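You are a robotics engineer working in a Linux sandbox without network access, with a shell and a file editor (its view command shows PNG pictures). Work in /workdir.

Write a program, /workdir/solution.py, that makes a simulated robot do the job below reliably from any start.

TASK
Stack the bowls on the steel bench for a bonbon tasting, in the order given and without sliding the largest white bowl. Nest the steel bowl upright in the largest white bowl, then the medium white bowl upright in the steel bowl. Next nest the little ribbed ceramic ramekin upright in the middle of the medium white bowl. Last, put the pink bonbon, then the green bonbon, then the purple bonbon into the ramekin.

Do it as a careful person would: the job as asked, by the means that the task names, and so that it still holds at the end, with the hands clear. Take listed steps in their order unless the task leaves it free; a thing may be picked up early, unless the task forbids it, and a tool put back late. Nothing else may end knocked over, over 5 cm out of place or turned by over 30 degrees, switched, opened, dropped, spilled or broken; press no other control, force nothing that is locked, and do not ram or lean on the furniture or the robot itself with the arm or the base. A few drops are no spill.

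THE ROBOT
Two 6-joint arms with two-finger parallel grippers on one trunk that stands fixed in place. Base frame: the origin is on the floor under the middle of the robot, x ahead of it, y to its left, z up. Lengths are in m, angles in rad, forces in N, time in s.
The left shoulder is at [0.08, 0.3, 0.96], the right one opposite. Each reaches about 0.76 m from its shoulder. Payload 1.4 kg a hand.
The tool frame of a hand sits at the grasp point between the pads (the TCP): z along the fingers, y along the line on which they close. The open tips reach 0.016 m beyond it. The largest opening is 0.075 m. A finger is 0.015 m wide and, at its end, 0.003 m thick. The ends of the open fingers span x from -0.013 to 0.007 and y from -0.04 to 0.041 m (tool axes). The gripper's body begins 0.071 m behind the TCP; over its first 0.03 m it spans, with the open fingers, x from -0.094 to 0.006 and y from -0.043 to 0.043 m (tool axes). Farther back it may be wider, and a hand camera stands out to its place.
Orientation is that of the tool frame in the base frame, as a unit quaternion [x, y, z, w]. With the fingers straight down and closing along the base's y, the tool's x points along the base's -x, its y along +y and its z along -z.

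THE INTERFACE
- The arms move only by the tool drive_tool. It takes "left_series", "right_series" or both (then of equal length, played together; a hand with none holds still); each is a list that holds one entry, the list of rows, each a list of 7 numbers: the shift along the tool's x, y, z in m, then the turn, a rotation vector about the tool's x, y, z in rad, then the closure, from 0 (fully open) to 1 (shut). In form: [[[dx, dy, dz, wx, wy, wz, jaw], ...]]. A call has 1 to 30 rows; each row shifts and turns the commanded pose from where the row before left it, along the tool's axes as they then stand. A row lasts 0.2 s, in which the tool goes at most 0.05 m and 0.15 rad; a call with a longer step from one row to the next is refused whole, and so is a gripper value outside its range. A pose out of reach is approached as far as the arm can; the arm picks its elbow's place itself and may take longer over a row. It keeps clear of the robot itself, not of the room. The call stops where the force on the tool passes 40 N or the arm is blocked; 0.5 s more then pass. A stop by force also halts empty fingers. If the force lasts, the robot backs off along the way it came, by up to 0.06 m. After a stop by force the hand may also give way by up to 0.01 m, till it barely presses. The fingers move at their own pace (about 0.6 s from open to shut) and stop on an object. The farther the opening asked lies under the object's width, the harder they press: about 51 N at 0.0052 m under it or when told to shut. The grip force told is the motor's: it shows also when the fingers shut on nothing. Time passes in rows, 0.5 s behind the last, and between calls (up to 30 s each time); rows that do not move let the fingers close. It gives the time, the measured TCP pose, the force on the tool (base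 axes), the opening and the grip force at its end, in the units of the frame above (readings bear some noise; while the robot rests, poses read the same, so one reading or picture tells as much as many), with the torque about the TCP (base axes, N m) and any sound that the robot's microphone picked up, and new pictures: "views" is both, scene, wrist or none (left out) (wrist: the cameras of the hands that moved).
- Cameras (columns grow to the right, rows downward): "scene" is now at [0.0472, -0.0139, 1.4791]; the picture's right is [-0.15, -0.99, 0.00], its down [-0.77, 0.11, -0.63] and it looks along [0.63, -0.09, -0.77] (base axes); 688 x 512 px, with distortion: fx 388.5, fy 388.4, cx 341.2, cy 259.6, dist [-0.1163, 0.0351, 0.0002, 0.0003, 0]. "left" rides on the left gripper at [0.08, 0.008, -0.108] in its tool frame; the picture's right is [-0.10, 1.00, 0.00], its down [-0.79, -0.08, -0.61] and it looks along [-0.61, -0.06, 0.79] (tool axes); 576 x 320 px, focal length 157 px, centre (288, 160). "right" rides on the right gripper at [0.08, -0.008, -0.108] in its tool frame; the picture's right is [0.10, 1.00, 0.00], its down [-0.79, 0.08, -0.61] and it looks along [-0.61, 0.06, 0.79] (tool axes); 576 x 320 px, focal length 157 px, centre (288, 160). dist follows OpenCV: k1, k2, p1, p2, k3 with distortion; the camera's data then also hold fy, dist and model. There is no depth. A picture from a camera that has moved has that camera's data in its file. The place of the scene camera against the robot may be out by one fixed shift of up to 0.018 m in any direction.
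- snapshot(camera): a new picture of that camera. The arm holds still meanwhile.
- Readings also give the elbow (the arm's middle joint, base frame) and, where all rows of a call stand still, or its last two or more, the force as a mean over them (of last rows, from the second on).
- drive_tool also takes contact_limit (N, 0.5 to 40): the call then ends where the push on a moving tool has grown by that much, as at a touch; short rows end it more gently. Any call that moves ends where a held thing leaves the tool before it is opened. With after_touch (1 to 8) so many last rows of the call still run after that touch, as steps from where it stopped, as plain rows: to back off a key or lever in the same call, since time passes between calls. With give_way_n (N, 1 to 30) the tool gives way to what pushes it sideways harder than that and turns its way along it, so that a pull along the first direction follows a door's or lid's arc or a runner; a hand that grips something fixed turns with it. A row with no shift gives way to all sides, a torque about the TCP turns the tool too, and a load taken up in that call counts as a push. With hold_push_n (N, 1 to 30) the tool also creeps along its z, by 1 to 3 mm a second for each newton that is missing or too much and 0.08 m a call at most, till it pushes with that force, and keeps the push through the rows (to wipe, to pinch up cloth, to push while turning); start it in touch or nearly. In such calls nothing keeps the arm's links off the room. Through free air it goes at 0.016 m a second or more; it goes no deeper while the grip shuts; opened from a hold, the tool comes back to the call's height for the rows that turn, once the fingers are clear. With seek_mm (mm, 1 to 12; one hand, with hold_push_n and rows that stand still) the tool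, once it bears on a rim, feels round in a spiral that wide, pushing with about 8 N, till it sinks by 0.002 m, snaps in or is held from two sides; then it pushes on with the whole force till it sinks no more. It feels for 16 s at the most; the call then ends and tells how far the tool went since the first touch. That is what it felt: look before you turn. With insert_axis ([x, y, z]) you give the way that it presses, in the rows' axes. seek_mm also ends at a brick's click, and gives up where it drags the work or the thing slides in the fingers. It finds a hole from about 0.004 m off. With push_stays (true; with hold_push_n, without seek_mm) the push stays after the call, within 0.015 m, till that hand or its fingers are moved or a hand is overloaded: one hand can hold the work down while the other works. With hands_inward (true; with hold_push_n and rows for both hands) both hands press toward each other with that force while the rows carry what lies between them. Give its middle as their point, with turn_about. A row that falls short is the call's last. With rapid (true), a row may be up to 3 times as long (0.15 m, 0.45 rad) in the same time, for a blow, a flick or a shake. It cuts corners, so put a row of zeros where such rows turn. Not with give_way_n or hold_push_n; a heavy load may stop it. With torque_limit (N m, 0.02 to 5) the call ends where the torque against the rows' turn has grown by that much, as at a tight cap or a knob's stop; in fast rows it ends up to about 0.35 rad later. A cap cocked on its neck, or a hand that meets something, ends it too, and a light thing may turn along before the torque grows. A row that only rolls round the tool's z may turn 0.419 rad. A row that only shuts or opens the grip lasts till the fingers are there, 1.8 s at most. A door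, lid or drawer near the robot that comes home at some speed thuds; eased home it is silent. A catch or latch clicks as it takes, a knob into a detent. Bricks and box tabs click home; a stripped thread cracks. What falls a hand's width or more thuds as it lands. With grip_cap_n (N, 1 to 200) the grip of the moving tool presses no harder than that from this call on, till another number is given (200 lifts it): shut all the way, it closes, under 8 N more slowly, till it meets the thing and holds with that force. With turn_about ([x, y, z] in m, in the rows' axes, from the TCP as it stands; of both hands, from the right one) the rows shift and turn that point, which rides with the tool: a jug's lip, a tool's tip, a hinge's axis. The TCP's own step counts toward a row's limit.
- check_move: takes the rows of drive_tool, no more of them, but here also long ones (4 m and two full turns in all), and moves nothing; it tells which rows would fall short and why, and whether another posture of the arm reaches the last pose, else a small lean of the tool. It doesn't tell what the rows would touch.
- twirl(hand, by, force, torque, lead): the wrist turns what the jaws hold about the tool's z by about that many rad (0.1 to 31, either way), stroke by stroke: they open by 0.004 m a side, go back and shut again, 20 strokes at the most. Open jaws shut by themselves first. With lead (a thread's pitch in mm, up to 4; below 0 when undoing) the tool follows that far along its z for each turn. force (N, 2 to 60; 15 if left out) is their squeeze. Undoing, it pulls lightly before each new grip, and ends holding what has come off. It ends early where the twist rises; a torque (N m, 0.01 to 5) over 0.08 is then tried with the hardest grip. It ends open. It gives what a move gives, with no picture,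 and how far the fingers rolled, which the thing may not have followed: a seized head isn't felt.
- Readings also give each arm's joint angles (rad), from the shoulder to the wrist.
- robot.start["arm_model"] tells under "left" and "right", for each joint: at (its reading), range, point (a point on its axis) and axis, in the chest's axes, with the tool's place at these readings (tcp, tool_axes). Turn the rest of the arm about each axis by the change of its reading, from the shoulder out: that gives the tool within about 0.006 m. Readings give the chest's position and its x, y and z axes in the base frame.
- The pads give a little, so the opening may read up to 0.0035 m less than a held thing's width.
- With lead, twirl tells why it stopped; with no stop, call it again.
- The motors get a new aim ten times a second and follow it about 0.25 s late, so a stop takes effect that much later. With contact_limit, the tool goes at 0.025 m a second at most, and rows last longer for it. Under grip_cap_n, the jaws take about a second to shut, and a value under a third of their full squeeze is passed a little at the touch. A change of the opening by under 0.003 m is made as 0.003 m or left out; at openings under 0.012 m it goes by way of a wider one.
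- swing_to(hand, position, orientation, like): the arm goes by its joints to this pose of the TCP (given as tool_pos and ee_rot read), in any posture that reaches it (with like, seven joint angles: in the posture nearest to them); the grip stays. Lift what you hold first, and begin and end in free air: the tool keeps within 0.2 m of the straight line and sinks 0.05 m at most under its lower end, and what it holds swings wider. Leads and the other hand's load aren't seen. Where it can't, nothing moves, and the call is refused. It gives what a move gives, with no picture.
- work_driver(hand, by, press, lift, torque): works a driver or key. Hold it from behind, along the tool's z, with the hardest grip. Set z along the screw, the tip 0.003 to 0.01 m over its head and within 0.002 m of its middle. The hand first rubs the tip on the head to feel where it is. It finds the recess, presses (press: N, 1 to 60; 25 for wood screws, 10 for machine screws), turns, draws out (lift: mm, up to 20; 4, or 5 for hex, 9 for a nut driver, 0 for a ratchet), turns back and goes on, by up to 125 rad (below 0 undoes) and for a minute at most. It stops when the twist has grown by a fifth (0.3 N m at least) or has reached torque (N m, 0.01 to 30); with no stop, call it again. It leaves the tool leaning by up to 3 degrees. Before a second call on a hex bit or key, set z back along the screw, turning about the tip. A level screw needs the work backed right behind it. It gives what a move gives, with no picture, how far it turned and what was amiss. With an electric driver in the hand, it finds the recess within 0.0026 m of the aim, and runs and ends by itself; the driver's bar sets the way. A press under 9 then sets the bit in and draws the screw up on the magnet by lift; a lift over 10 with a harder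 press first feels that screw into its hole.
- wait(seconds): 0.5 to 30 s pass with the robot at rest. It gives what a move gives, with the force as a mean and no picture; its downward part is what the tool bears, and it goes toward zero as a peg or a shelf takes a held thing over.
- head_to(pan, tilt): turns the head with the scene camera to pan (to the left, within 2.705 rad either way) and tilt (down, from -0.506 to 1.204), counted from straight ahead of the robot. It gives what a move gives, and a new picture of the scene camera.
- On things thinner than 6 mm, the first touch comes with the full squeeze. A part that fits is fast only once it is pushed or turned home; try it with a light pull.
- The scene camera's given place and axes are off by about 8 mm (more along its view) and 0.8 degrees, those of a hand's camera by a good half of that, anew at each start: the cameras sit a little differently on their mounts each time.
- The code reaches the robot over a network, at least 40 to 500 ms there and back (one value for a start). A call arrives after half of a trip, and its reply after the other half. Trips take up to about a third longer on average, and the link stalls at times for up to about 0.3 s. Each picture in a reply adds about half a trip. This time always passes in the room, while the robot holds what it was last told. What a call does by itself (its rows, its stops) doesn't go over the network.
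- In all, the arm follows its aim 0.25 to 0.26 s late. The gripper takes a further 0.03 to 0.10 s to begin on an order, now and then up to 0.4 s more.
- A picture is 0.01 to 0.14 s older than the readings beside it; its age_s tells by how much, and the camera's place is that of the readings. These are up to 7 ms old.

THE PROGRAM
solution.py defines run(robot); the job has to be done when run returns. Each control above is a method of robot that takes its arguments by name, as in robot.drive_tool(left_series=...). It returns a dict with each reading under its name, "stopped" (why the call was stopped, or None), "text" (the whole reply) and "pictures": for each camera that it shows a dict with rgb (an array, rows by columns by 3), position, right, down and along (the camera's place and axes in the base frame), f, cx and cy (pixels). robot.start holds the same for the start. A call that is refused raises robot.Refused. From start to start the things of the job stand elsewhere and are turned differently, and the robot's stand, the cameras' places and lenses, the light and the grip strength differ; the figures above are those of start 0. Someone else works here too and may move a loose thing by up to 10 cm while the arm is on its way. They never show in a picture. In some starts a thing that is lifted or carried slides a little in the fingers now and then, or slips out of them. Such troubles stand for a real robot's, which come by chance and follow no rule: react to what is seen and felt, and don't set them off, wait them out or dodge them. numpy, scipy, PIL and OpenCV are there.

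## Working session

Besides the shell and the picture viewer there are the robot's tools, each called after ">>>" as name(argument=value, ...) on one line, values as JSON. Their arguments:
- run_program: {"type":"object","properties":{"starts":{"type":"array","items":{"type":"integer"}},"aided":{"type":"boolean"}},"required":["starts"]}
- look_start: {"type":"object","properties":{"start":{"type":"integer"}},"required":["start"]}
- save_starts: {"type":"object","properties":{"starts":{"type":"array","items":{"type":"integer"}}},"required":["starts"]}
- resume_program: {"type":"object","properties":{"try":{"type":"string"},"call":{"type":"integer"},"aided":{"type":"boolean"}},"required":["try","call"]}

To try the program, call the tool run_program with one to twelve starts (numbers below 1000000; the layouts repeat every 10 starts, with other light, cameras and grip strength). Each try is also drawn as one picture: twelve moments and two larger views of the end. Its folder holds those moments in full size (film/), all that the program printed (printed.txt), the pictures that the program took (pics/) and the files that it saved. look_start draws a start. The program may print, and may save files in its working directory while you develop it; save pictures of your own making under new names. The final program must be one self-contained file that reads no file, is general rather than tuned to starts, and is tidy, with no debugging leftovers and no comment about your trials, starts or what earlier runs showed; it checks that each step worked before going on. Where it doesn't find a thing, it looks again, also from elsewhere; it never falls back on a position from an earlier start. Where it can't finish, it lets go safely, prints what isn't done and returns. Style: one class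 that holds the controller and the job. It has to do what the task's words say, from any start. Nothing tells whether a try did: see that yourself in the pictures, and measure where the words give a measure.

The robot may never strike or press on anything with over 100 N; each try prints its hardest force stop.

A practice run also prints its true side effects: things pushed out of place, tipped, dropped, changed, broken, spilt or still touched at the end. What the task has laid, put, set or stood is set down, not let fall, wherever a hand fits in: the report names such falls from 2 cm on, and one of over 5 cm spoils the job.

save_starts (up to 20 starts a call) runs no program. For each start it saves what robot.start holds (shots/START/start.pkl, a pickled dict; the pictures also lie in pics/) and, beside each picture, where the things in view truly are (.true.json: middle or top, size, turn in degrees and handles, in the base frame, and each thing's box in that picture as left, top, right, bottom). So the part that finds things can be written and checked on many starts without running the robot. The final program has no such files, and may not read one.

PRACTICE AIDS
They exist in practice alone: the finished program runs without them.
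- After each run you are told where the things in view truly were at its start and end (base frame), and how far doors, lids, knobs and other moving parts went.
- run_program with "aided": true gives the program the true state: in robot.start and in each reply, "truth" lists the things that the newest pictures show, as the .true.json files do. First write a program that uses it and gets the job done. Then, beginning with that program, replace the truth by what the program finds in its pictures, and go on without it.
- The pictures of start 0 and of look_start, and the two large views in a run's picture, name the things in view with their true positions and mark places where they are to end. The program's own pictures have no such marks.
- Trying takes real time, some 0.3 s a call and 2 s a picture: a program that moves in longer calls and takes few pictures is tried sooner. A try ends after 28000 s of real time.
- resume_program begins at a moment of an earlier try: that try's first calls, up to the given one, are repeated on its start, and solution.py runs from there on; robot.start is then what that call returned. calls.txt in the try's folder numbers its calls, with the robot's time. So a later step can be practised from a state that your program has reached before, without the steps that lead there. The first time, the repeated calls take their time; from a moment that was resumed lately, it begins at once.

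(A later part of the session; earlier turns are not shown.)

```bash
cd /workdir/dev; wc -l src/*; cat src/a_head.py
```

```text
  429 src/a_head.py
  415 src/b_see.py
  497 src/c_act.py
   80 src/d_dev.py
   55 src/x_exp.py
 1476 total
"""Nests a steel bowl, a white bowl and a ramekin in a large bowl, then lays three bonbons in the ramekin.

One Kalman filter holds the places of the things together with the errors of the arms and cameras; each look fits the
things' outlines to the pictures. Grips are planned on a height map of the bench, and the soft joints are servoed to
their aims with their friction and load allowed for.
"""
from collections import Counter
from functools import partial
from types import SimpleNamespace

import cv2
import numpy as np
from scipy.ndimage import maximum_filter, maximum_filter1d
from scipy.spatial.transform import Rotation

X, Y, Z = np.eye(3)
ZERO = np.zeros(3)
MM = 0.001
BENCH = 0.9
MAP_SIZE = np.array([1200, 2200])
SIDE = {'left': 1, 'right': -1}
OTHER = {'left': 'right', 'right': 'left'}
TRIES = 8
CLIMB = 1.5  # how steeply a load rises ahead of what is in its way
DETOUR = 4  # the cost of passing a thing on to the other hand
MARGINS = 0.003, 0.007  # the least and the wished gap between the hand and the things

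# The arm: link lengths, the TCP in the last joint's axes, and for each joint the range used, its dead band and how far
# it gives per N m. Near full stretch, STRETCH is a change of the joints that hardly moves the hand.
UPPER_ARM, FOREARM, WRIST, ELBOW_OFFSET = 0.264, 0.2523, 0.074, 0.24
TCP = np.array([0.044, 0, 0.1663])
LIMITS = np.array([[-2.4, 2.4], [-1.45, 1.98], [0.61, 2.95], [-1.46, 1.46], [0.12, 3.02], [-1.98, 1.98]])
DEAD_BAND = np.array([3, 12, 5, 4, 3.5, 2]) * 0.001
SOFTNESS = np.array([0.0125, 0.0125, 0.0125, 0.067, 0.067, 0.067])
STRETCH = np.array([0, 1, -2, 1, 0, 0])

# The hand, in tool axes: the lowest corner of a slanted finger and the edges that the hand's camera sees of one finger.
WIDEST, RELEASE = 0.075, 0.005
CORNER = np.array([0.005, 0, 0.0135])
FINGER_EDGES = (
    np.array([(6, 1.4, 10.3), (6.3, 6.1, -15.2), (5.8, 15.5, -36.1), (6.6, 21.2, -52.2)]) * MM,
    np.array([(-10.6, 0, 12.3), (-27.8, 0, -12.3), (-46.7, 0, -41.5)]) * MM,
)


def shape(profile, wall=0, floor=0, pinch=29, bite=8, shut=0, play=0, hue=None):
    """A round thing, given in mm: its outer (radius, height) from the top down, the thickness of a bowl's wall and
    floor, the width and the depth at which the fingers take it, the opening they close to, how far off the middle a
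    bowl may be nested, and a bonbon's range of hues in degrees. Its weight and the squeeze it gets are in N."""
    profile = np.array(profile) * MM
    gapes, weight, squeeze = ((0.046, 0.038), 0.1, 6) if hue else ((0.032, 0.018), 2.0, 200)
    return SimpleNamespace(profile=profile, radius=profile[:, 0].max(), height=profile[0, 1], foot=profile[-1, 0],
                           wall=wall * MM, floor=floor * MM, pinch=pinch * MM, bite=bite * MM, shut=shut * MM,
                           play=play * MM, hue=hue, gapes=gapes, weight=weight, squeeze=squeeze)


LARGE, STEEL, MEDIUM, RAMEKIN = BOWLS = 'large white bowl', 'steel bowl', 'medium white bowl', 'ramekin'
PINK, GREEN, PURPLE = BONBONS = 'pink bonbon', 'green bonbon', 'purple bonbon'
SHAPES = {
    LARGE: shape([(99.6, 86), (95.3, 64.5), (89.5, 43), (84.6, 30.1), (73.5, 17.2), (60.7, 6.9), (52, 0)],
                 wall=3, floor=7),
    STEEL: shape([(85, 75), (80.4, 57), (75.8, 38), (71.6, 26.6), (62.2, 15.2), (46.2, 6.1), (42, 0)],
                 wall=2, floor=6.5, pinch=4.5, bite=14, play=4.5),
    MEDIUM: shape([(74.8, 71.5), (71.9, 53.2), (67.5, 35.5), (63.6, 24.8), (54.6, 14.2), (40, 5.7), (37, 0)],
                  wall=3, floor=7.5, pinch=5, bite=13, play=3.5),
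    RAMEKIN: shape([(45, 46), (44, 20), (43, 0)], wall=4, floor=8, pinch=8, bite=13, play=2.5),
    PINK: shape([(14, 15), (14.5, 14), (14.5, 0)], shut=12, hue=(327, 371)),
    GREEN: shape([(0.5, 24), (15.2, 6), (15.2, 0)], shut=20, hue=(68, 132)),
    PURPLE: shape([(0.1, 19), (4.7, 18), (8.4, 15.6), (12.4, 10), (14.1, 5), (14.6, 0)], shut=20, hue=(260, 314)),
}
STRAY_HUE = 24, 56
STEPS = {STEEL: LARGE, MEDIUM: STEEL, RAMEKIN: MEDIUM, PINK: RAMEKIN, GREEN: RAMEKIN, PURPLE: RAMEKIN}


# Geometry. Poses are 4 x 4 matrices; these functions also take stacks of them.

def unit(v):
    return v / np.maximum(np.linalg.norm(v, axis=-1, keepdims=True), 1e-12)


def rigid(turn=ZERO, shift=ZERO):
    """The pose with this rotation vector and this origin."""
    turn, shift = np.broadcast_arrays(np.asarray(turn, float), np.asarray(shift, float))
    pose = np.zeros(turn.shape[:-1] + (4, 4))
    pose[..., :3, :3] = Rotation.from_rotvec(turn.reshape(-1, 3).copy()).as_matrix().reshape(turn.shape + (3,))
    pose[..., :3, 3] = shift
    pose[..., 3, 3] = 1
    return pose


def along(axis, amount):
    return np.multiply.outer(amount, axis)


def from_axes(x, y, z, origin):
    pose = np.eye(4)
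    pose[:3] = np.array([x, y, z, origin], float).T
    pose[:3, :3] = Rotation.from_matrix(pose[:3, :3]).as_matrix()
    return pose


def inverse(pose):
    result = np.swapaxes(pose, -1, -2).copy()
    result[..., :3, 3] = -(result[..., :3, :3] @ pose[..., :3, 3:])[..., 0]
    result[..., 3, :3] = 0
    return result


def apply(pose, points):
    return points @ np.swapaxes(pose[..., :3, :3], -1, -2) + pose[..., None, :3, 3]


def turned(pose, turn, pivot):
    """The pose after a turn about a point, both in base axes."""
    return rigid(turn, pivot) @ rigid(shift=-pivot) @ pose


def raised(pose, height):
    return rigid(shift=along(Z, height)) @ pose


def backed_off(pose, distance):
    """A hand's pose after drawing up and back within the plane between its fingers."""
    return pose @ rigid(shift=distance * unit(unit(pose[2, :3] * [1, 0, 1]) - 0.4 * Z))


def difference(a, b):
    """The turn and the shift that lead from pose a to pose b, in a's axes."""
    step = inverse(a) @ b
    return Rotation.from_matrix(step[:3, :3]).as_rotvec(), step[:3, 3]


def between(a, b, step=0.025):
    """Poses along the straight way from a to b, without a."""
    turn, shift = difference(a, b)
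    count = int(max(np.linalg.norm(shift) / step, np.linalg.norm(turn) / 0.14)) + 1
    part = np.arange(1, count + 1) / count
    return a @ rigid(along(turn, part), along(shift, part))


def ring(radius, height, angles):
    radius, height, angles = np.broadcast_arrays(radius, height, angles)
    return np.stack([radius * np.cos(angles), radius * np.sin(angles), height], -1)


def circle(count):
    return np.arange(count) * 2 * np.pi / count


def derivative(function, point):
    """A function's value and its slope along each of the point's entries."""
    values = function(point + np.vstack([np.zeros(len(point)), 1e-5 * np.eye(len(point))]))
    return values[0], np.moveaxis(values[1:] - values[0], 0, -1) / 1e-5


def cell(points):
    """The row and the column of the height map over these points."""
    index = np.clip(np.rint(points[..., :2] / MM).astype(int) + [0, MAP_SIZE[1] // 2], 0, MAP_SIZE - 1)
    return index[..., 0], index[..., 1]


def clearing_rise(poses, points, relief):
    """How far each pose has to be raised for these points to clear the height map."""
    parts = (apply(part, points) for part in np.array_split(poses, len(poses) // 1000 + 1))
    return np.concatenate([(relief[cell(part)] - part[..., 2]).max(-1) for part in parts])


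# The arm and the hand.

def arm_base(hand):
    return np.array([0.06, 0.3 * SIDE[hand], 0.96])


def span(hand, points):
    return np.linalg.norm(points[..., :2] - arm_base(hand)[:2], axis=-1)


def within_reach(points):
    return (np.minimum(span('left', points), span('right', points)) < 0.77) & (points[..., 0] > 0.4)


def outward(hand, point):
    """The level direction from an arm's base to a point."""
    return unit((point - arm_base(hand)) * [1, 1, 0])


def heading(hand, point):
    return np.arctan2(*outward(hand, point)[1::-1])


def arm_frames(hand, q):
    """The frames of shoulder, elbow, wrist, last joint and TCP at these joint angles."""
    side = SIDE[hand]
    yaw, lift, bend, pitch, swivel, roll = np.moveaxis(q, -1, 0)
    shoulder = rigid(along(Z, -side * yaw), arm_base(hand)) @ rigid(along(Y, lift), 0.02 * X)
    elbow = shoulder @ rigid(along(Y, bend - ELBOW_OFFSET), UPPER_ARM * Z)
    wrist = elbow @ rigid(along(Y, pitch + ELBOW_OFFSET), FOREARM * Z)
    last = wrist @ rigid(along(X, side * (np.pi / 2 - swivel)), WRIST * Z) @ rigid(along(Z, -side * roll))
    return shoulder, elbow, wrist, last, last @ rigid(shift=TCP)


def arm_joints(hand, pose):
    """The joint angles for a TCP pose; out of reach, the elbow's angle comes out below its range."""
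    side, axes = SIDE[hand], pose[..., :3, :3]
    last = pose[..., :3, 3] - axes @ TCP - arm_base(hand)
    yaw = np.arctan2(last[..., 1], last[..., 0])
    cos, sin = np.cos(yaw)[..., None], np.sin(yaw)[..., None]
    ahead = cos * axes[..., 0, :] + sin * axes[..., 1, :]
    across = cos * axes[..., 1, :] - sin * axes[..., 0, :]
    lean = (np.arctan2(ahead[..., 2], axes[..., 2, 2]) + 1) % (2 * np.pi) - 1
    out = np.hypot(last[..., 0], last[..., 1]) - WRIST * np.sin(lean) - 0.02
    up = last[..., 2] - WRIST * np.cos(lean)
    stretch = (out ** 2 + up ** 2 - UPPER_ARM ** 2 - FOREARM ** 2) / (2 * UPPER_ARM * FOREARM)
    bend = np.where(stretch > 1, 1 - stretch, np.arccos(np.clip(stretch, -1, 1)))
    lift = np.arctan2(out, up) - np.arctan2(FOREARM * np.sin(bend), UPPER_ARM + FOREARM * np.cos(bend))
    swivel = np.pi / 2 + side * np.arcsin(np.clip(across[..., 2], -1, 1))
    roll = -side * np.arctan2(across[..., 0], across[..., 1])
    return np.stack([-side * yaw, lift, bend + ELBOW_OFFSET, lean - lift - bend - ELBOW_OFFSET, swivel, roll], -1)


def pointing(position, yaw, pitch):
    """A TCP pose whose fingers lean out from straight down by pitch, toward this yaw, and close level."""
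    return rigid(yaw * Z, position) @ rigid((np.pi - pitch) * Y)


def parking_pose(hand):
    return pointing([0.25, 0.55 * SIDE[hand], 1.1], SIDE[hand] * np.pi / 4, np.pi / 6)


def finger_points(opening):
    """Points on the faces of both fingers, closest together near the tips."""
    z = np.array([16, 12, 8, 4, 0, -4, -8, -12, -16, -21, -26, -31, -36, -42, -48, -55, -62, -71]) * MM
    thickness = np.interp(-z, np.array([-16, 15, 36, 52]) * MM, np.array([2.5, 6, 15.5, 21]) * MM)
    under = np.minimum(0.007, CORNER.sum() - z)
    upper = -np.interp(-z, np.array([-16, 10, 22, 34, 42, 50]) * MM, np.array([8, 27, 42, 60, 75, 94]) * MM)
    faces = (0, 0), (0, 0.5), (0, 1), (0.2, 1), (0.45, 1), (0.7, 1), (1, 1), (1, 0), (0.5, 0)
    one = np.vstack([np.c_[under + a * (upper - under), opening / 2 + b * thickness, z] for a, b in faces])
    return np.vstack([one, one * [1, -1, 1]])


def camera_stalk(hand):
    """Points along the stalk of a hand's camera; the last is the middle of the camera's body."""
    return np.linspace([-0.015, 0, -0.125], [0.087, 0.009 * SIDE[hand], -0.117], 11)


def hand_points(hand, opening):
    """Points on the fingers, around the underside of the gripper's body and around its camera."""
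    body = [(x, y, z) for x in (0.01, -0.04) for y in np.linspace(-0.05, 0.05, 7) for z in (-0.07, -0.087, -0.104)]
    stalk = camera_stalk(hand)[:, None] + ring(0.01, [0.008, -0.008] * 2, circle(4))
    ball = np.vstack([ring(np.cos(a), np.sin(a), circle(8)) for a in np.linspace(-1.2, 1.2, 5)])
    return np.vstack([finger_points(opening), body, camera_stalk(hand)[-1] + 0.023 * ball, stalk.reshape(-1, 3)])


# The things.

def skin(thing):
    """Points on a thing's outside."""
    radii, heights = thing.profile[::-1].T
    return np.vstack([ring(np.interp(height, heights, radii), height, circle(16 if thing.hue else 36))
                      for height in np.linspace(0, thing.height, 7)])


def grips_on(thing):
    """The hand's poses, in the thing's axes, for taking a bowl by the side of its rim or a bonbon by its flanks, and
    their costs: the more the fingers lean, the less of them meets a tapering bonbon's low flanks."""
    bite = thing.bite
    if thing.hue:
        down, corner, senses = -Z, 0.003 * Z, (1,)
    else:
        (radius, height), (lower_radius, lower_height) = thing.profile[:2]
        down, senses = unit(np.array([lower_radius - radius, 0, lower_height - height])), (1, -1)
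        corner = np.array([radius - thing.wall / 2, 0, height]) + bite * down
    poses, costs = [], []
    for pitch in np.radians(np.arange(20 if thing.hue else 28, 65, 4)):
        cos, sin = np.cos(pitch), np.sin(pitch)
        overhang = bite * sin / cos - min(bite * cos / sin, 0.015 * cos)
        for sense in senses:
            x, z = sin * down - cos * sense * Y, cos * down + sin * sense * Y
            poses.append(from_axes(x, np.cross(z, x), z, corner + 0.4 * overhang * sense * Y) @ rigid(shift=-CORNER))
            costs.append(12 * max(pitch - 0.5, 0) * (1 - thing.profile[0, 0] / thing.radius))
    return np.array(poses), np.array(costs)


def outline(thing, eye, step):
    """Points and tangents of a thing's silhouette and a bowl's rim as seen from the eye, all in the thing's axes."""
    profile, facing = thing.profile, np.arctan2(eye[1], eye[0])
    slope = np.diff(profile[:, 0]) / np.diff(profile[:, 1])
    grazing = np.arccos(np.clip((profile[:-1, 0] + slope * (eye[2] - profile[:-1, 1])) / np.hypot(*eye[:2]), -1, 1))
    curves = []
    if thing.wall:
        from_above = eye[2] > thing.height + 0.004
        angles = np.linspace(-1, 1, 61) * (np.pi if from_above else grazing[0])
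        inner_edge = np.clip(2 * np.cos(angles) + 0.5, 0, 1) * from_above
        curves.append(ring(thing.radius - thing.wall * inner_edge, thing.height, facing + angles))
    corners = np.array([(angle, *profile[i + end]) for i, angle in enumerate(grazing) for end in (0, 1)])
    grazed = np.flatnonzero(np.sin(corners[:, 0]) > 1e-6)
    if len(grazed):
        corners = corners[max(grazed[0] - 1, 0):grazed[-1] + 2]
        place = np.linspace(0, len(corners) - 1, 8 * len(corners))
        angle, radius, height = (np.interp(place, np.arange(len(corners)), column) for column in corners.T)
        curves += [ring(radius, height, facing + sense * angle) for sense in (1, -1)]
    points, tangents = sample(curves, step)
    clear_of_shadow = points[:, 2] > 0.11 * thing.height
    return points[clear_of_shadow], tangents[clear_of_shadow]


def sample(curves, step):
    """Evenly spaced points on some polylines, and the tangents there."""
    points, tangents = [np.zeros((0, 3))], [np.zeros((0, 3))]
    for curve in curves:
        length = np.r_[0, np.cumsum(np.linalg.norm(np.diff(curve, axis=0), axis=1))]
        place = np.arange(step / 2, length[-1], step)
        behind, here, ahead = (np.stack([np.interp(place + shift, length, column) for column in curve.T], -1)
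                               for shift in (-MM, 0, MM))
        points.append(here)
        tangents.append(unit(ahead - behind))
    return np.vstack(points), np.vstack(tangents)


def behind_wall(thing, points, eye):
    """Which points a bowl hides from the eye, all in the bowl's axes."""
    sight = unit(eye - points)
    nearest = -((points - Z * thing.height / 2) * sight).sum(1)
    reach = np.maximum(nearest[:, None] + np.linspace(-1.15, 1.15, 40) * thing.radius, 0)
    ray = points[:, None] + np.minimum(reach, np.linalg.norm(eye - points, axis=1)[:, None])[..., None] * sight[:, None]
    wall = np.interp(ray[..., 2], thing.profile[::-1, 1], thing.profile[::-1, 0], left=0)
    inside = np.hypot(ray[..., 0], ray[..., 1]) < wall
    below_rim = ray[:, 1:, 2] + ray[:, :-1, 2] < 2 * thing.height + 0.002
    return ((inside[:, 1:] != inside[:, :-1]) & below_rim).any(1)


def top_heights(thing, margin):
    """The height of a thing's upper surface at each mm from its axis, widened by the margin."""
    radius, (outer, height) = np.arange(0, thing.radius + margin + 2 * MM, MM), thing.profile.T
    if thing.hue:
        top = np.interp(radius, outer[:-1], height[:-1])
    else:
        top = np.maximum(np.interp(radius, outer[::-1] - thing.wall, height[::-1]), thing.floor)
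    top[radius > thing.radius] = -1
    return maximum_filter1d(top, 2 * round(margin / MM) + 1)


# The pictures.

def make_view(camera, picture):
    """A picture with its lens, its gradients, its hues and the distance to the nearest edge of each direction."""
    rgb = picture['rgb'].astype(np.float32)
    soft = cv2.GaussianBlur(16 * np.sqrt(rgb + 8), (0, 0), 0.8)
    dx, dy = cv2.Sobel(soft, -1, 1, 0) / 8, cv2.Sobel(soft, -1, 0, 1) / 8
    xx, yy, xy = (dx * dx).mean(-1), (dy * dy).mean(-1), (dx * dy).mean(-1)
    strength, normal = np.sqrt(xx + yy), np.arctan2(2 * xy, xx - yy) / 2
    grain = max(np.percentile(strength, 30), 0.25)
    edges = cv2.Canny(*((40 * strength * part(normal)).astype(np.int16) for part in (np.cos, np.sin)),
                      80 * grain, 160 * grain, L2gradient=True) > 0
    distance = [cv2.distanceTransform((~edges | (np.abs(np.sin(normal - angle)) > 0.34)).astype(np.uint8),
                                      cv2.DIST_L2, 3) for angle in circle(12) / 2]
    grey = rgb.mean(-1)
    light = (grey >= np.percentile(grey, 50)) & (rgb.max(-1) < 250)
    white = np.median(rgb[light] / grey[light][:, None], axis=0) if light.any() else np.ones(3, np.float32)
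    hsv = cv2.cvtColor(cv2.GaussianBlur(rgb, (0, 0), 0.7) / white / 255, cv2.COLOR_RGB2HSV)
    patches = {name: blobs(hsv, *SHAPES[name].hue) for name in BONBONS}
    patches[PINK] = [blob for blob in patches[PINK] if blob.saturation < 0.5]
    return SimpleNamespace(
        camera=camera, size=np.array(rgb.shape[1::-1]), dx=dx, dy=dy, grain=grain, distance=np.array(distance),
        hsv=hsv, blobs=patches,
        focal=np.array([picture['f'], picture.get('fy', picture['f'])]),
        centre=np.array([picture['cx'], picture['cy']]), dist=np.array(picture.get('dist', np.zeros(5)), float))


def camera_pose(picture):
    return from_axes(picture['right'], picture['down'], picture['along'], picture['position'])


def to_pixels(view, points):
    flat = points[..., :2] / np.maximum(points[..., 2:], MM)
    square = np.minimum(flat[..., :1] ** 2 + flat[..., 1:] ** 2, 3)
    return flat * (1 + view.dist[0] * square + view.dist[1] * square ** 2) * view.focal + view.centre


def to_ray(view, pixel):
    flat = cv2.undistortPoints(((pixel - view.centre) / view.focal).reshape(1, 1, 2), np.eye(3), view.dist)
    return np.r_[flat.ravel(), 1]


def edge_distance(view, pixels, normals):
    """How far each pixel lies from an edge with about this normal."""
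    direction = np.rint(np.arctan2(normals[..., 1], normals[..., 0]) * 12 / np.pi).astype(int) % 12
    index = np.clip(np.rint(pixels).astype(int), 0, view.size - 1)
    return view.distance[direction, index[..., 1], index[..., 0]]


def nearest_edges(view, pixels, normals, reach):
    """For each pixel the offset along its normal to the best edge within reach, and that edge's clarity (0 to 1)."""
    offsets = np.arange(-reach, reach + 0.1, 0.5)
    line = (pixels[:, None] + offsets[:, None] * normals[:, None]).astype(np.float32)
    dx, dy = (cv2.remap(image, line[..., 0], line[..., 1], cv2.INTER_CUBIC) for image in (view.dx, view.dy))
    nx, ny = normals.T[:, :, None, None]
    across, lengthwise = (np.sqrt((part ** 2).mean(-1)) for part in (dx * nx + dy * ny, dx * ny - dy * nx))
    before, here, after = across[:, :-2], across[:, 1:-1], across[:, 2:]
    clarity = np.maximum(across - 1.5 * lengthwise - view.grain, 0)[:, 1:-1] * (here >= np.maximum(before, after))
    best = np.arange(len(pixels)), np.argmax(np.sqrt(clarity) * np.exp(-(offsets[1:-1] / reach) ** 2 * 2), axis=1)
    fine = 0.25 * (before - after)[best] / np.minimum((before + after - 2 * here)[best], -1e-6)
    return offsets[1:-1][best[1]] + np.clip(fine, -0.5, 0.5), clarity[best] / (clarity[best] + 3 * view.grain)


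def patch(pixels):
    """The middle and the area of the hull of some pixels."""
    moments = cv2.moments(cv2.convexHull(pixels.astype(np.float32)))
    if moments['m00'] < 1:
        return pixels.mean(0), 1.0
    return np.array([moments['m10'], moments['m01']]) / moments['m00'], moments['m00']


def blobs(hsv, low, high):
    """The patches with hues in this range, less their pale reflections, each with its middle, area and saturation."""
    hues, saturation, value = np.moveaxis(hsv, -1, 0)
    mask = ((hues - low) % 360 < high - low) & (saturation > 0.19) & (saturation * value > 0.018)
    mask = cv2.morphologyEx(mask.astype(np.uint8), cv2.MORPH_OPEN, np.ones((3, 3), np.uint8))
    count, labels, boxes, _ = cv2.connectedComponentsWithStats(mask)
    found = []
    for label in range(1, count):
        left, top, width, height, size = boxes[label]
        if size >= 12:
            box = np.s_[top:top + height, left:left + width]
            own = labels[box] == label
            typical = np.median(saturation[box][own])
            middle, area = patch(np.argwhere(own & (saturation[box] > 0.78 * typical))[:, ::-1] + [left, top])
            found.append(SimpleNamespace(middle=middle, area=area + 2 * area ** 0.5, saturation=typical))
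    return found
```

```bash
cd /workdir/dev; cat src/b_see.py
```

```text
class BowlStacker:
    """Holds what is known of the robot and the bench, drives the arms and does the job.

    A step that does not go as planned raises RuntimeError; the job then looks anew and goes on from what it finds.
    """

    def __init__(self, robot):
        self.robot = robot
        names = ['scene', *SHAPES] + [hand + part for hand in SIDE for part in ('', ' joints', ' camera')]
        self.slot = {name: slice(6 * i, 6 * i + 6) for i, name in enumerate(names)}
        self.state = np.zeros(6 * len(names))
        self.covariance = np.zeros((len(self.state),) * 2)
        self.frames, self.strays, self.footprints = {}, [], []
        self.handled, self.passed_on, self.laid = set(), set(), set()
        self.head, self.tries, self.checked = None, Counter(), False
        self.arms = {hand: SimpleNamespace(q=None, command=None, bias=np.zeros(6), closure=0.0, opening=WIDEST,
                                           squeeze=0, parked=False, calibrated=False) for hand in SIDE}
        self.read(robot.start)
        self.attach('scene', None, camera_pose(robot.start['pictures']['scene']))
        self.doubt('scene', 0.009, 0.009)
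        for hand in SIDE:
            tool = arm_frames(hand, self.arms[hand].q)[-1]
            self.attach(hand + ' camera', hand, inverse(tool) @ camera_pose(robot.start['pictures'][hand]))
            self.doubt(hand + ' camera', 0.005, 0.003)
            self.doubt_arm(hand)

    # What is known: each frame hangs on a parent, with a small correction that is part of the filter's state.

    def attach(self, name, parent, before, after=rigid()):
        self.frames[name] = SimpleNamespace(parent=parent, before=before, after=after)
        slot = self.slot[name]
        self.state[slot] = self.covariance[slot] = self.covariance[:, slot] = 0

    def doubt(self, name, turn, shift):
        """Adds this much uncertainty to a frame."""
        slot = self.slot[name]
        self.covariance[slot, slot] += np.diag(np.r_[turn * np.ones(3), shift * np.ones(3)] ** 2)

    def doubt_arm(self, hand):
        """The joints may be off by some degrees, but so that the TCP is off by millimetres only."""
        self.doubt(hand + ' joints', 0.04, 0.04)
        self.doubt(hand, 0.015, 0.01)
        q = arm_joints(hand, pointing([0.55, 0.2 * SIDE[hand], 1.0], 0, 0.8))
        slope = derivative(lambda state: self.hand_pose(hand, q, state)[..., :3, 3], self.state)[1]
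        self.covariance = self.solve(slope / 0.01, np.zeros(3))[1]

    def hand_pose(self, hand, q, state):
        error = state[..., self.slot[hand]]
        return arm_frames(hand, q + state[..., self.slot[hand + ' joints']])[-1] @ rigid(error[..., :3], error[..., 3:])

    def pose(self, name, state=None):
        """The true pose of a hand, a camera or a thing (at the middle of its foot)."""
        state = self.state if state is None else state
        if name is None:
            return np.eye(4)
        if name in SIDE:
            return self.hand_pose(name, self.arms[name].q, state)
        frame, error = self.frames[name], state[..., self.slot[name]]
        return self.pose(frame.parent, state) @ frame.before @ rigid(error[..., :3], error[..., 3:]) @ frame.after

    def place_of(self, name):
        return self.pose(name)[:3, 3]

    def known(self, names=SHAPES):
        return [name for name in names if name in self.frames]

    def missing(self, names=SHAPES):
        return [name for name in names if name not in self.frames]

    def contents(self, parent):
        """The things in a bowl or a hand, or with None those on the bench."""
        return [name for name in self.known() if self.frames[name].parent == parent]

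    def held(self, hand):
        return next(iter(self.contents(hand)), None)

    def carried(self, name):
        return name in SIDE or name is not None and self.carried(self.frames[name].parent)

    def forget(self, name):
        for other in self.contents(name):
            self.forget(other)
        self.frames.pop(name, None)

    def stand(self, name, place, spread=0.01):
        """Notes that a thing stands on the bench."""
        self.attach(name, None, rigid(shift=[*place[:2], BENCH]))
        self.doubt(name, 0.002, np.array([spread, spread, 0.0003]))

    def nest(self, name, bowl, offset, spread):
        """Notes that a thing lies in a bowl, about this far from its middle; a bowl may tilt about its rim's middle."""
        up = SHAPES[name].height * Z
        top = rigid(shift=self.seat(bowl) + offset * [1, 1, 0] + up)
        self.attach(name, bowl, inverse(self.pose(bowl)) @ top, rigid(shift=-up))
        self.doubt(name, 15 * spread * (name in BOWLS), np.array([spread, spread, 0.4 * spread]))

    def seat(self, target):
        """Where a thing's foot comes to rest: the target is a bowl or a spot on the bench."""
        return self.place_of(target) + SHAPES[target].floor * Z if isinstance(target, str) else target

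    def root(self):
        values, vectors = np.linalg.eigh(self.covariance)
        return vectors * np.sqrt(np.maximum(values, 0))

    def solve(self, slope, misfit):
        """The state and its covariance after measurements of unit variance."""
        root = self.root()
        scaled = slope @ root
        gain = root @ np.linalg.inv(np.eye(len(root)) + scaled.T @ scaled)
        return self.state + gain @ (scaled.T @ misfit), gain @ root.T

    def read(self, reply):
        """Takes in the readings; the arms' errors drift as they move."""
        for hand, arm in self.arms.items():
            tool = rigid(Rotation.from_quat(reply[hand + '_ee_rot']).as_rotvec(), reply[hand + '_tool_pos'])
            q = arm_joints(hand, tool)
            if arm.q is not None:
                drift = np.minimum(0.3 * np.abs(q - arm.q), 0.002) + 0.012 * np.abs(q - arm.q)
                self.doubt(hand + ' joints', drift[:3], drift[3:])
                self.doubt(hand, 0.3 * drift.max(), 0.1 * drift.max())
            arm.q, arm.opening, arm.squeeze = q, reply[hand + '_opening'], reply[hand + '_gripper_force']

    # Fitting what is known to the pictures.

    def project(self, view, name, points, state):
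        return to_pixels(view, apply(inverse(self.pose(view.camera, state)) @ self.pose(name, state), points))

    def point_at(self, view, pixel, height):
        """Where the ray through a pixel comes down to this height."""
        camera = self.pose(view.camera)
        ray = camera[:3, :3] @ to_ray(view, pixel)
        return camera[:3, 3] + ray * (height - camera[2, 3]) / min(ray[2], -1e-6)

    def robot_balls(self, state):
        """Centres and radii of balls that cover the arms."""
        balls = []
        for hand, arm in self.arms.items():
            shoulder, elbow, wrist, _, _ = arm_frames(hand, arm.q + state[self.slot[hand + ' joints']])
            tool, fingers = self.pose(hand, state), finger_points(arm.opening)
            plate = [(x, y, z) for x in np.linspace(-0.085, -0.01, 5) for y in (-0.04, 0, 0.04) for z in (-0.07, -0.09)]
            parts = ((shoulder, np.linspace(ZERO, UPPER_ARM * Z, 8), 0.055),
                     (elbow, np.linspace(ZERO, [-0.058, 0, 0.014], 3), 0.068),
                     (elbow, np.linspace([-0.058, 0, 0.014], FOREARM * Z, 10), 0.052),
                     (wrist, np.linspace([0, 0, WRIST], [-0.075, 0, WRIST], 4), 0.045),
                     (tool, np.linspace([-0.044, 0, -0.11], -TCP, 4), 0.036),
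                     (tool, np.array(plate), 0.02),
                     (tool, fingers, 0.003 - 0.08 * fingers[:, 2]),
                     (tool, camera_stalk(hand), np.r_[[0.009] * 10, 0.022]))
            balls += [np.c_[apply(frame, centres), radius * np.ones(len(centres))] for frame, centres, radius in parts]
        return np.vstack(balls)

    def in_sight(self, view, name, points, state, balls):
        """Which of a frame's points lie within the picture, with no bowl and no part of the robot in front."""
        camera, points = self.pose(view.camera, state), apply(self.pose(name, state), points)
        eye, local = camera[:3, 3], apply(inverse(camera), points)
        pixels = to_pixels(view, local)
        seen = (local[:, 2] > 0.02) & (pixels > 4).all(1) & (pixels < view.size - 5).all(1)
        for bowl in self.known(BOWLS):
            if bowl != name:
                into_bowl = inverse(self.pose(bowl, state))
                seen &= ~behind_wall(SHAPES[bowl], apply(into_bowl, points), apply(into_bowl, eye[None])[0])
        if name not in SIDE:
            balls = balls[np.linalg.norm(balls[:, :3] - eye, axis=1) > 0.04]
            centres = balls[:, :3] - eye
            depth = unit(points - eye) @ centres.T
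            covered = ((centres ** 2).sum(1) - depth ** 2 < balls[:, 3] ** 2) & (depth > 0)
            seen &= ~(covered & (depth < np.linalg.norm(points - eye, axis=1)[:, None] + 0.004)).any(1)
        return seen

    def contours(self, pairs, state):
        """The stretches of outline that should show in each view: of bowls, of the two round bonbons while they are
        out in the light, and of a hand's own fingers."""
        found, balls = [], self.robot_balls(state)
        for view, name in pairs:
            if name in BOWLS or name in (GREEN, PURPLE) and self.frames[name].parent not in BOWLS:
                eye = (inverse(self.pose(name, state)) @ self.pose(view.camera, state))[:3, 3]
                points, tangents = outline(SHAPES[name], eye, max(4 * np.linalg.norm(eye) / view.focal[0], 0.003))
            elif view.camera == name + ' camera':
                edges = [edge + Y * self.arms[name].opening / 2 for edge in FINGER_EDGES]
                points, tangents = sample(edges + [edge * [1, -1, 1] for edge in edges], 0.003)
            else:
                continue
            seen = self.in_sight(view, name, points, state, balls)
            if seen.sum() >= 11:
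                points, tangents = points[seen], tangents[seen]
                pixels, ahead = (self.project(view, name, at, state) for at in (points, points + tangents * MM))
                found.append(SimpleNamespace(view=view, name=name, share=seen.mean(), points=points, pixels=pixels,
                                             normals=unit(ahead - pixels)[:, ::-1] * [1, -1]))
        return found

    def normal_slope(self, contour, state):
        """How a contour's pixels move along their normals as the state changes."""
        slope = derivative(partial(self.project, contour.view, contour.name, contour.points), state)[1]
        return np.einsum('nc,nck->nk', contour.normals, slope)

    def patches_in(self, bowl, view, name):
        """The patches of a bonbon's colour that show within a bowl's rim."""
        foot, thing = self.place_of(bowl), SHAPES[bowl]
        return [blob for blob in view.blobs[name] if blob.area > 20 and thing.radius - thing.wall
                > np.linalg.norm((self.point_at(view, blob.middle, foot[2] + thing.height) - foot)[:2])]

    def sightings(self, pairs, state):
        """For each bonbon that should show, how far off the patch of its colour lies, if there is one nearby."""
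        found, balls = [], self.robot_balls(state)
        for view, name in pairs:
            if name not in BONBONS:
                continue
            points = skin(SHAPES[name])
            seen = self.in_sight(view, name, points, state, balls)
            if seen.mean() < 0.25:
                continue
            pixels, slope = derivative(partial(self.project, view, name, points), state)
            (middle, area), whole = patch(pixels[seen]), patch(pixels)[1]
            if area < max(0.35 * whole, 25):
                continue
            sighting = SimpleNamespace(view=view, name=name, share=seen.mean() ** 2, slope=slope[seen].mean(0),
                                       misfit=None)
            for blob in sorted(view.blobs[name], key=lambda blob: blob.area):
                if 0.45 * area < blob.area < 1.7 * whole and np.linalg.norm(blob.middle - middle) < 2 + whole ** 0.5:
                    sighting.misfit = blob.middle - middle
                    sighting.noise = 0.4 + whole ** 0.5 * (0.03 + 0.25 * (1 - min(area, blob.area) / whole))
            found.append(sighting)
        return found

    def search(self, pairs):
        """The likely state whose outlines lie best on the pictures' edges, found by annealed sampling."""
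        contours, root = self.contours([pair for pair in pairs if pair[1] not in BONBONS], self.state), self.root()
        if not contours:
            return self.state
        slope = np.vstack([self.normal_slope(contour, self.state) for contour in contours]) @ root
        _, pixels, directions = np.linalg.svd(slope / 10, full_matrices=False)
        directions, pixels = directions[pixels > 0.7], pixels[pixels > 0.7]
        if not len(pixels):
            return self.state
        random = np.random.default_rng(0)
        draws = random.normal(size=(3000 if pixels[0] > 6 else 600, len(pixels))) * 1.2
        draws[0] = 0
        for blur in np.geomspace(np.clip(pixels[0] / 3, 2, 6), 1.2, 12 if pixels[0] > 6 else 6):
            states = self.state + draws @ directions @ root.T
            score = -0.5 * (draws ** 2).sum(1)
            for contour in contours:
                at = self.project(contour.view, contour.name, contour.points[::2], states)
                gap = edge_distance(contour.view, at, contour.normals[::2])
                score += (1 / (1 + (gap / blur) ** 2)).sum(1)
            best = draws[np.argsort(-score)[:40]]
            jitter = np.minimum(blur / pixels, 0.6) * random.uniform(0.2, 1.5, (800, 1))
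            draws = np.vstack([best, np.repeat(best, 20, axis=0) + random.normal(size=jitter.shape) * jitter])
        return self.state + best[0] @ directions @ root.T

    def refine(self, pairs, state):
        """Pulls the outlines onto the nearest edges and the bonbons onto their patches: the state and its covariance.
        A bonbon's outline counts only once its patch has brought it near."""
        placed = [pair for pair in pairs if pair[1] not in BONBONS]
        for reach in 4, 3, 2.5, 2.5:
            slopes, misfits = [np.zeros((1, len(state)))], [np.zeros(1)]
            for contour in self.contours(placed, state):
                offset, clarity = nearest_edges(contour.view, contour.pixels, contour.normals, reach)
                weight = np.sqrt(clarity / (1 + (3 * offset / reach) ** 2) / (1 + len(offset) / 25)) / 0.5
                slopes.append(self.normal_slope(contour, state) * weight[:, None])
                misfits.append(offset * weight)
            sightings = [sighting for sighting in self.sightings(pairs, state) if sighting.misfit is not None]
            slopes += [sighting.slope / sighting.noise for sighting in sightings]
            misfits += [sighting.misfit / sighting.noise for sighting in sightings]
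            placed = [pair for pair in pairs if pair[1] not in BONBONS] + [(one.view, one.name) for one in sightings]
            slope = np.vstack(slopes)
            state, covariance = self.solve(slope, np.concatenate(misfits) + slope @ (state - self.state))
        return state, covariance

    def marks(self, pairs, state):
        """For each thing in each view: the share of it that is in sight, the part of that which the picture bears
        out, and how far that is beyond chance."""
        contours = self.contours([pair for pair in pairs if pair[1] not in BONBONS], state)
        for mark in contours:
            mark.support = (edge_distance(mark.view, mark.pixels, mark.normals) < 1.2).mean()
            mark.weight = (mark.support - 0.3) * len(mark.pixels) ** 0.5
        sightings = self.sightings(pairs, state)
        for mark in sightings:
            mark.support = float(mark.misfit is not None and np.linalg.norm(mark.misfit) < 3 * mark.noise)
            mark.weight = 3 * mark.support
        return contours + sightings

    def fit(self, views, names):
        """Updates the state from the things that are about where they were expected. Gives for each thing the
        cameras that saw it, how well it fits, whether a camera missed it, and whether it is clearly not there."""
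        pairs, absent = [(view, name) for view in views for name in names], set()
        while True:
            state, covariance = self.refine(pairs, self.search(pairs))
            marks = self.marks(pairs, state)
            worst = min(marks, key=lambda mark: mark.support, default=None)
            if worst is None or worst.support >= 0.45:
                break
            pairs = [(view, name) for view, name in pairs if view is not worst.view or name != worst.name]
            if worst.support < 0.35 and worst.share > 0.5:
                absent.add(worst.name)
        self.state, self.covariance = state, covariance
        verdicts = {}
        for name in self.known(names):
            own, parent = [mark for mark in marks if mark.name == name and mark.weight > 1.4], self.frames[name].parent
            cameras = {mark.view.camera for mark in own}
            if name in BONBONS and parent in BOWLS:
                cameras |= {view.camera for view in views if self.patches_in(parent, view, name)}
            verdicts[name] = SimpleNamespace(cameras=cameras, missed=name in absent, gone=name in absent and not cameras,
                                             support=max([mark.support for mark in own], default=0),
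                                             weight=sum(mark.weight for mark in own))
        return verdicts

    def update(self, views, hands=()):
        """Fits all that is known to the views. A bowl in a bowl or a hand may have shifted there and gets a wider
        search if it fits badly."""
        for name in self.known():
            held = self.frames[name].parent in SIDE
            self.doubt(name, 0.015 * (held and name in BOWLS), 0.0015 if held else np.array([0.0005, 0.0005, 0]))
        verdicts = self.fit(views, self.known() + list(hands))
        for name in self.known(BOWLS):
            parent = self.frames[name].parent
            if parent in BOWLS and verdicts[name].gone or parent in SIDE and verdicts[name].support < 0.7:
                before = self.state.copy(), self.covariance.copy()
                self.doubt(name, 0.15, 0.008)
                wider = self.fit(views, self.known())
                if wider[name].weight > verdicts[name].weight + 0.8:
                    verdicts = wider
                else:
                    self.state, self.covariance = before
        return verdicts

    def forget_gone(self, verdicts, names):
        for name in names:
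            if name in self.frames and verdicts[name].gone and not self.carried(name):
                self.forget(name)

    # Finding things.

    def gap_around(self, points, name):
        """How far a thing that stood at these points would be from the other things on the bench."""
        gaps = [np.linalg.norm(points[..., :2] - self.place_of(other)[:2], axis=-1) - SHAPES[other].radius
                for other in self.contents(None) if other != name]
        return np.min(gaps + [np.ones(points.shape[:-1])], axis=0) - SHAPES[name].radius

    def try_bowl(self, views, name, guesses):
        """Keeps the guess at which a bowl's whole outline fits best, if it fits well."""
        pairs, results = [(view, name) for view in views], []
        for guess in guesses:
            guess()
            state, covariance = self.refine(pairs, self.search(pairs))
            weight = sum(mark.weight for mark in self.marks(pairs, state) if mark.support > 0.55)
            results.append((weight, self.frames.pop(name), state, covariance))
        best = max(results, key=lambda result: result[0], default=[0])
        if best[0] > 2.3 * len(views):
            _, self.frames[name], self.state, self.covariance = best

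    def likely_places(self, view, name):
        """The free places on the bench at which a bowl's rim would lie best on the picture's edges."""
        thing = SHAPES[name]
        grid = np.stack(np.meshgrid(np.arange(0.4, 0.85, 0.004), np.arange(-0.8, 0.8, 0.004), [BENCH]), -1)[:, :, 0]
        free = within_reach(grid) & (self.gap_around(grid, name) > -0.035)
        rims = grid[free][:, None] + ring(thing.radius - thing.wall / 2, thing.height, circle(40))
        pixels = to_pixels(view, apply(inverse(self.pose(view.camera)), rims))
        normals = (np.roll(pixels, 1, axis=1) - np.roll(pixels, -1, axis=1))[..., ::-1] * [1, -1]
        score = np.zeros(free.shape)
        score[free] = (1 / (1 + (edge_distance(view, pixels, normals) / 1.5) ** 2)).mean(1)
        peaks = (score == maximum_filter(score, 7)) & free
        return grid[peaks][np.argsort(-score[peaks])[:4]]

    def small_on_bench(self, view, patches):
        """The places of those patches that have a bonbon's size if they lie on the bench."""
        for blob in patches:
            place = self.point_at(view, blob.middle, BENCH + 0.008)
            depth = apply(inverse(self.pose(view.camera)), place[None])[0, 2]
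            if within_reach(place) and 0.018 < np.sqrt(4 * blob.area / np.pi) * depth / view.focal[0] < 0.042:
                yield place

    def find_on_bench(self, views, name):
        """Searches the last of these views for a bowl's outline or a bonbon's colour."""
        view = views[-1]
        if name in BOWLS:
            self.try_bowl([view], name, [partial(self.stand, name, place) for place in self.likely_places(view, name)])
        else:
            places = list(self.small_on_bench(view, view.blobs[name]))
            if places:
                self.stand(name, min(places, key=lambda place: place[0]))

    def find_in_bowls(self, views, name):
        """Searches the larger bowls for a thing; the last of these views is from above."""
        view = views[-1]
        if name in BOWLS:
            nests = [bowl for bowl in self.known(BOWLS[:BOWLS.index(name)]) if not self.contents(bowl)]
            return self.try_bowl(views, name, [partial(self.nest, name, bowl, ZERO, 0.01) for bowl in nests])
        for bowl in self.known(BOWLS)[::-1]:
            patches, seat, around = self.patches_in(bowl, view, name), self.seat(bowl), SHAPES[bowl]
            if patches:
                offset = self.point_at(view, max(patches, key=lambda blob: blob.area).middle, seat[2] + 0.012) - seat
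                room = around.radius - around.wall - SHAPES[name].radius
                return self.nest(name, bowl, offset * min(1, room / max(np.linalg.norm(offset[:2]), MM)), 0.005)

    def find_missing(self, views, find):
        """Searches for all that is not known. A find on the bench is dropped if another camera shows nothing there."""
        self.forget_gone(self.update(views), SHAPES)
        sought = self.missing()
        for name in sought:
            find(views, name)
        verdicts = self.update(views) if self.known(sought) else {}
        self.forget_gone(verdicts, sought)
        for name in set(sought) & set(self.contents(None)):
            if verdicts[name].missed:
                self.forget(name)
            else:
                self.footprints += list(self.place_of(name) + ring(SHAPES[name].foot, 0, circle(12)))

    def find_strays(self, view):
        """Notes the other sweets that lie in the way."""
        for place in self.small_on_bench(view, blobs(view.hsv, *STRAY_HUE)):
            if self.gap_around(place, PURPLE) > -0.01:
                self.strays = [other for other in self.strays if np.linalg.norm(other - place) > 0.02] + [place]
```

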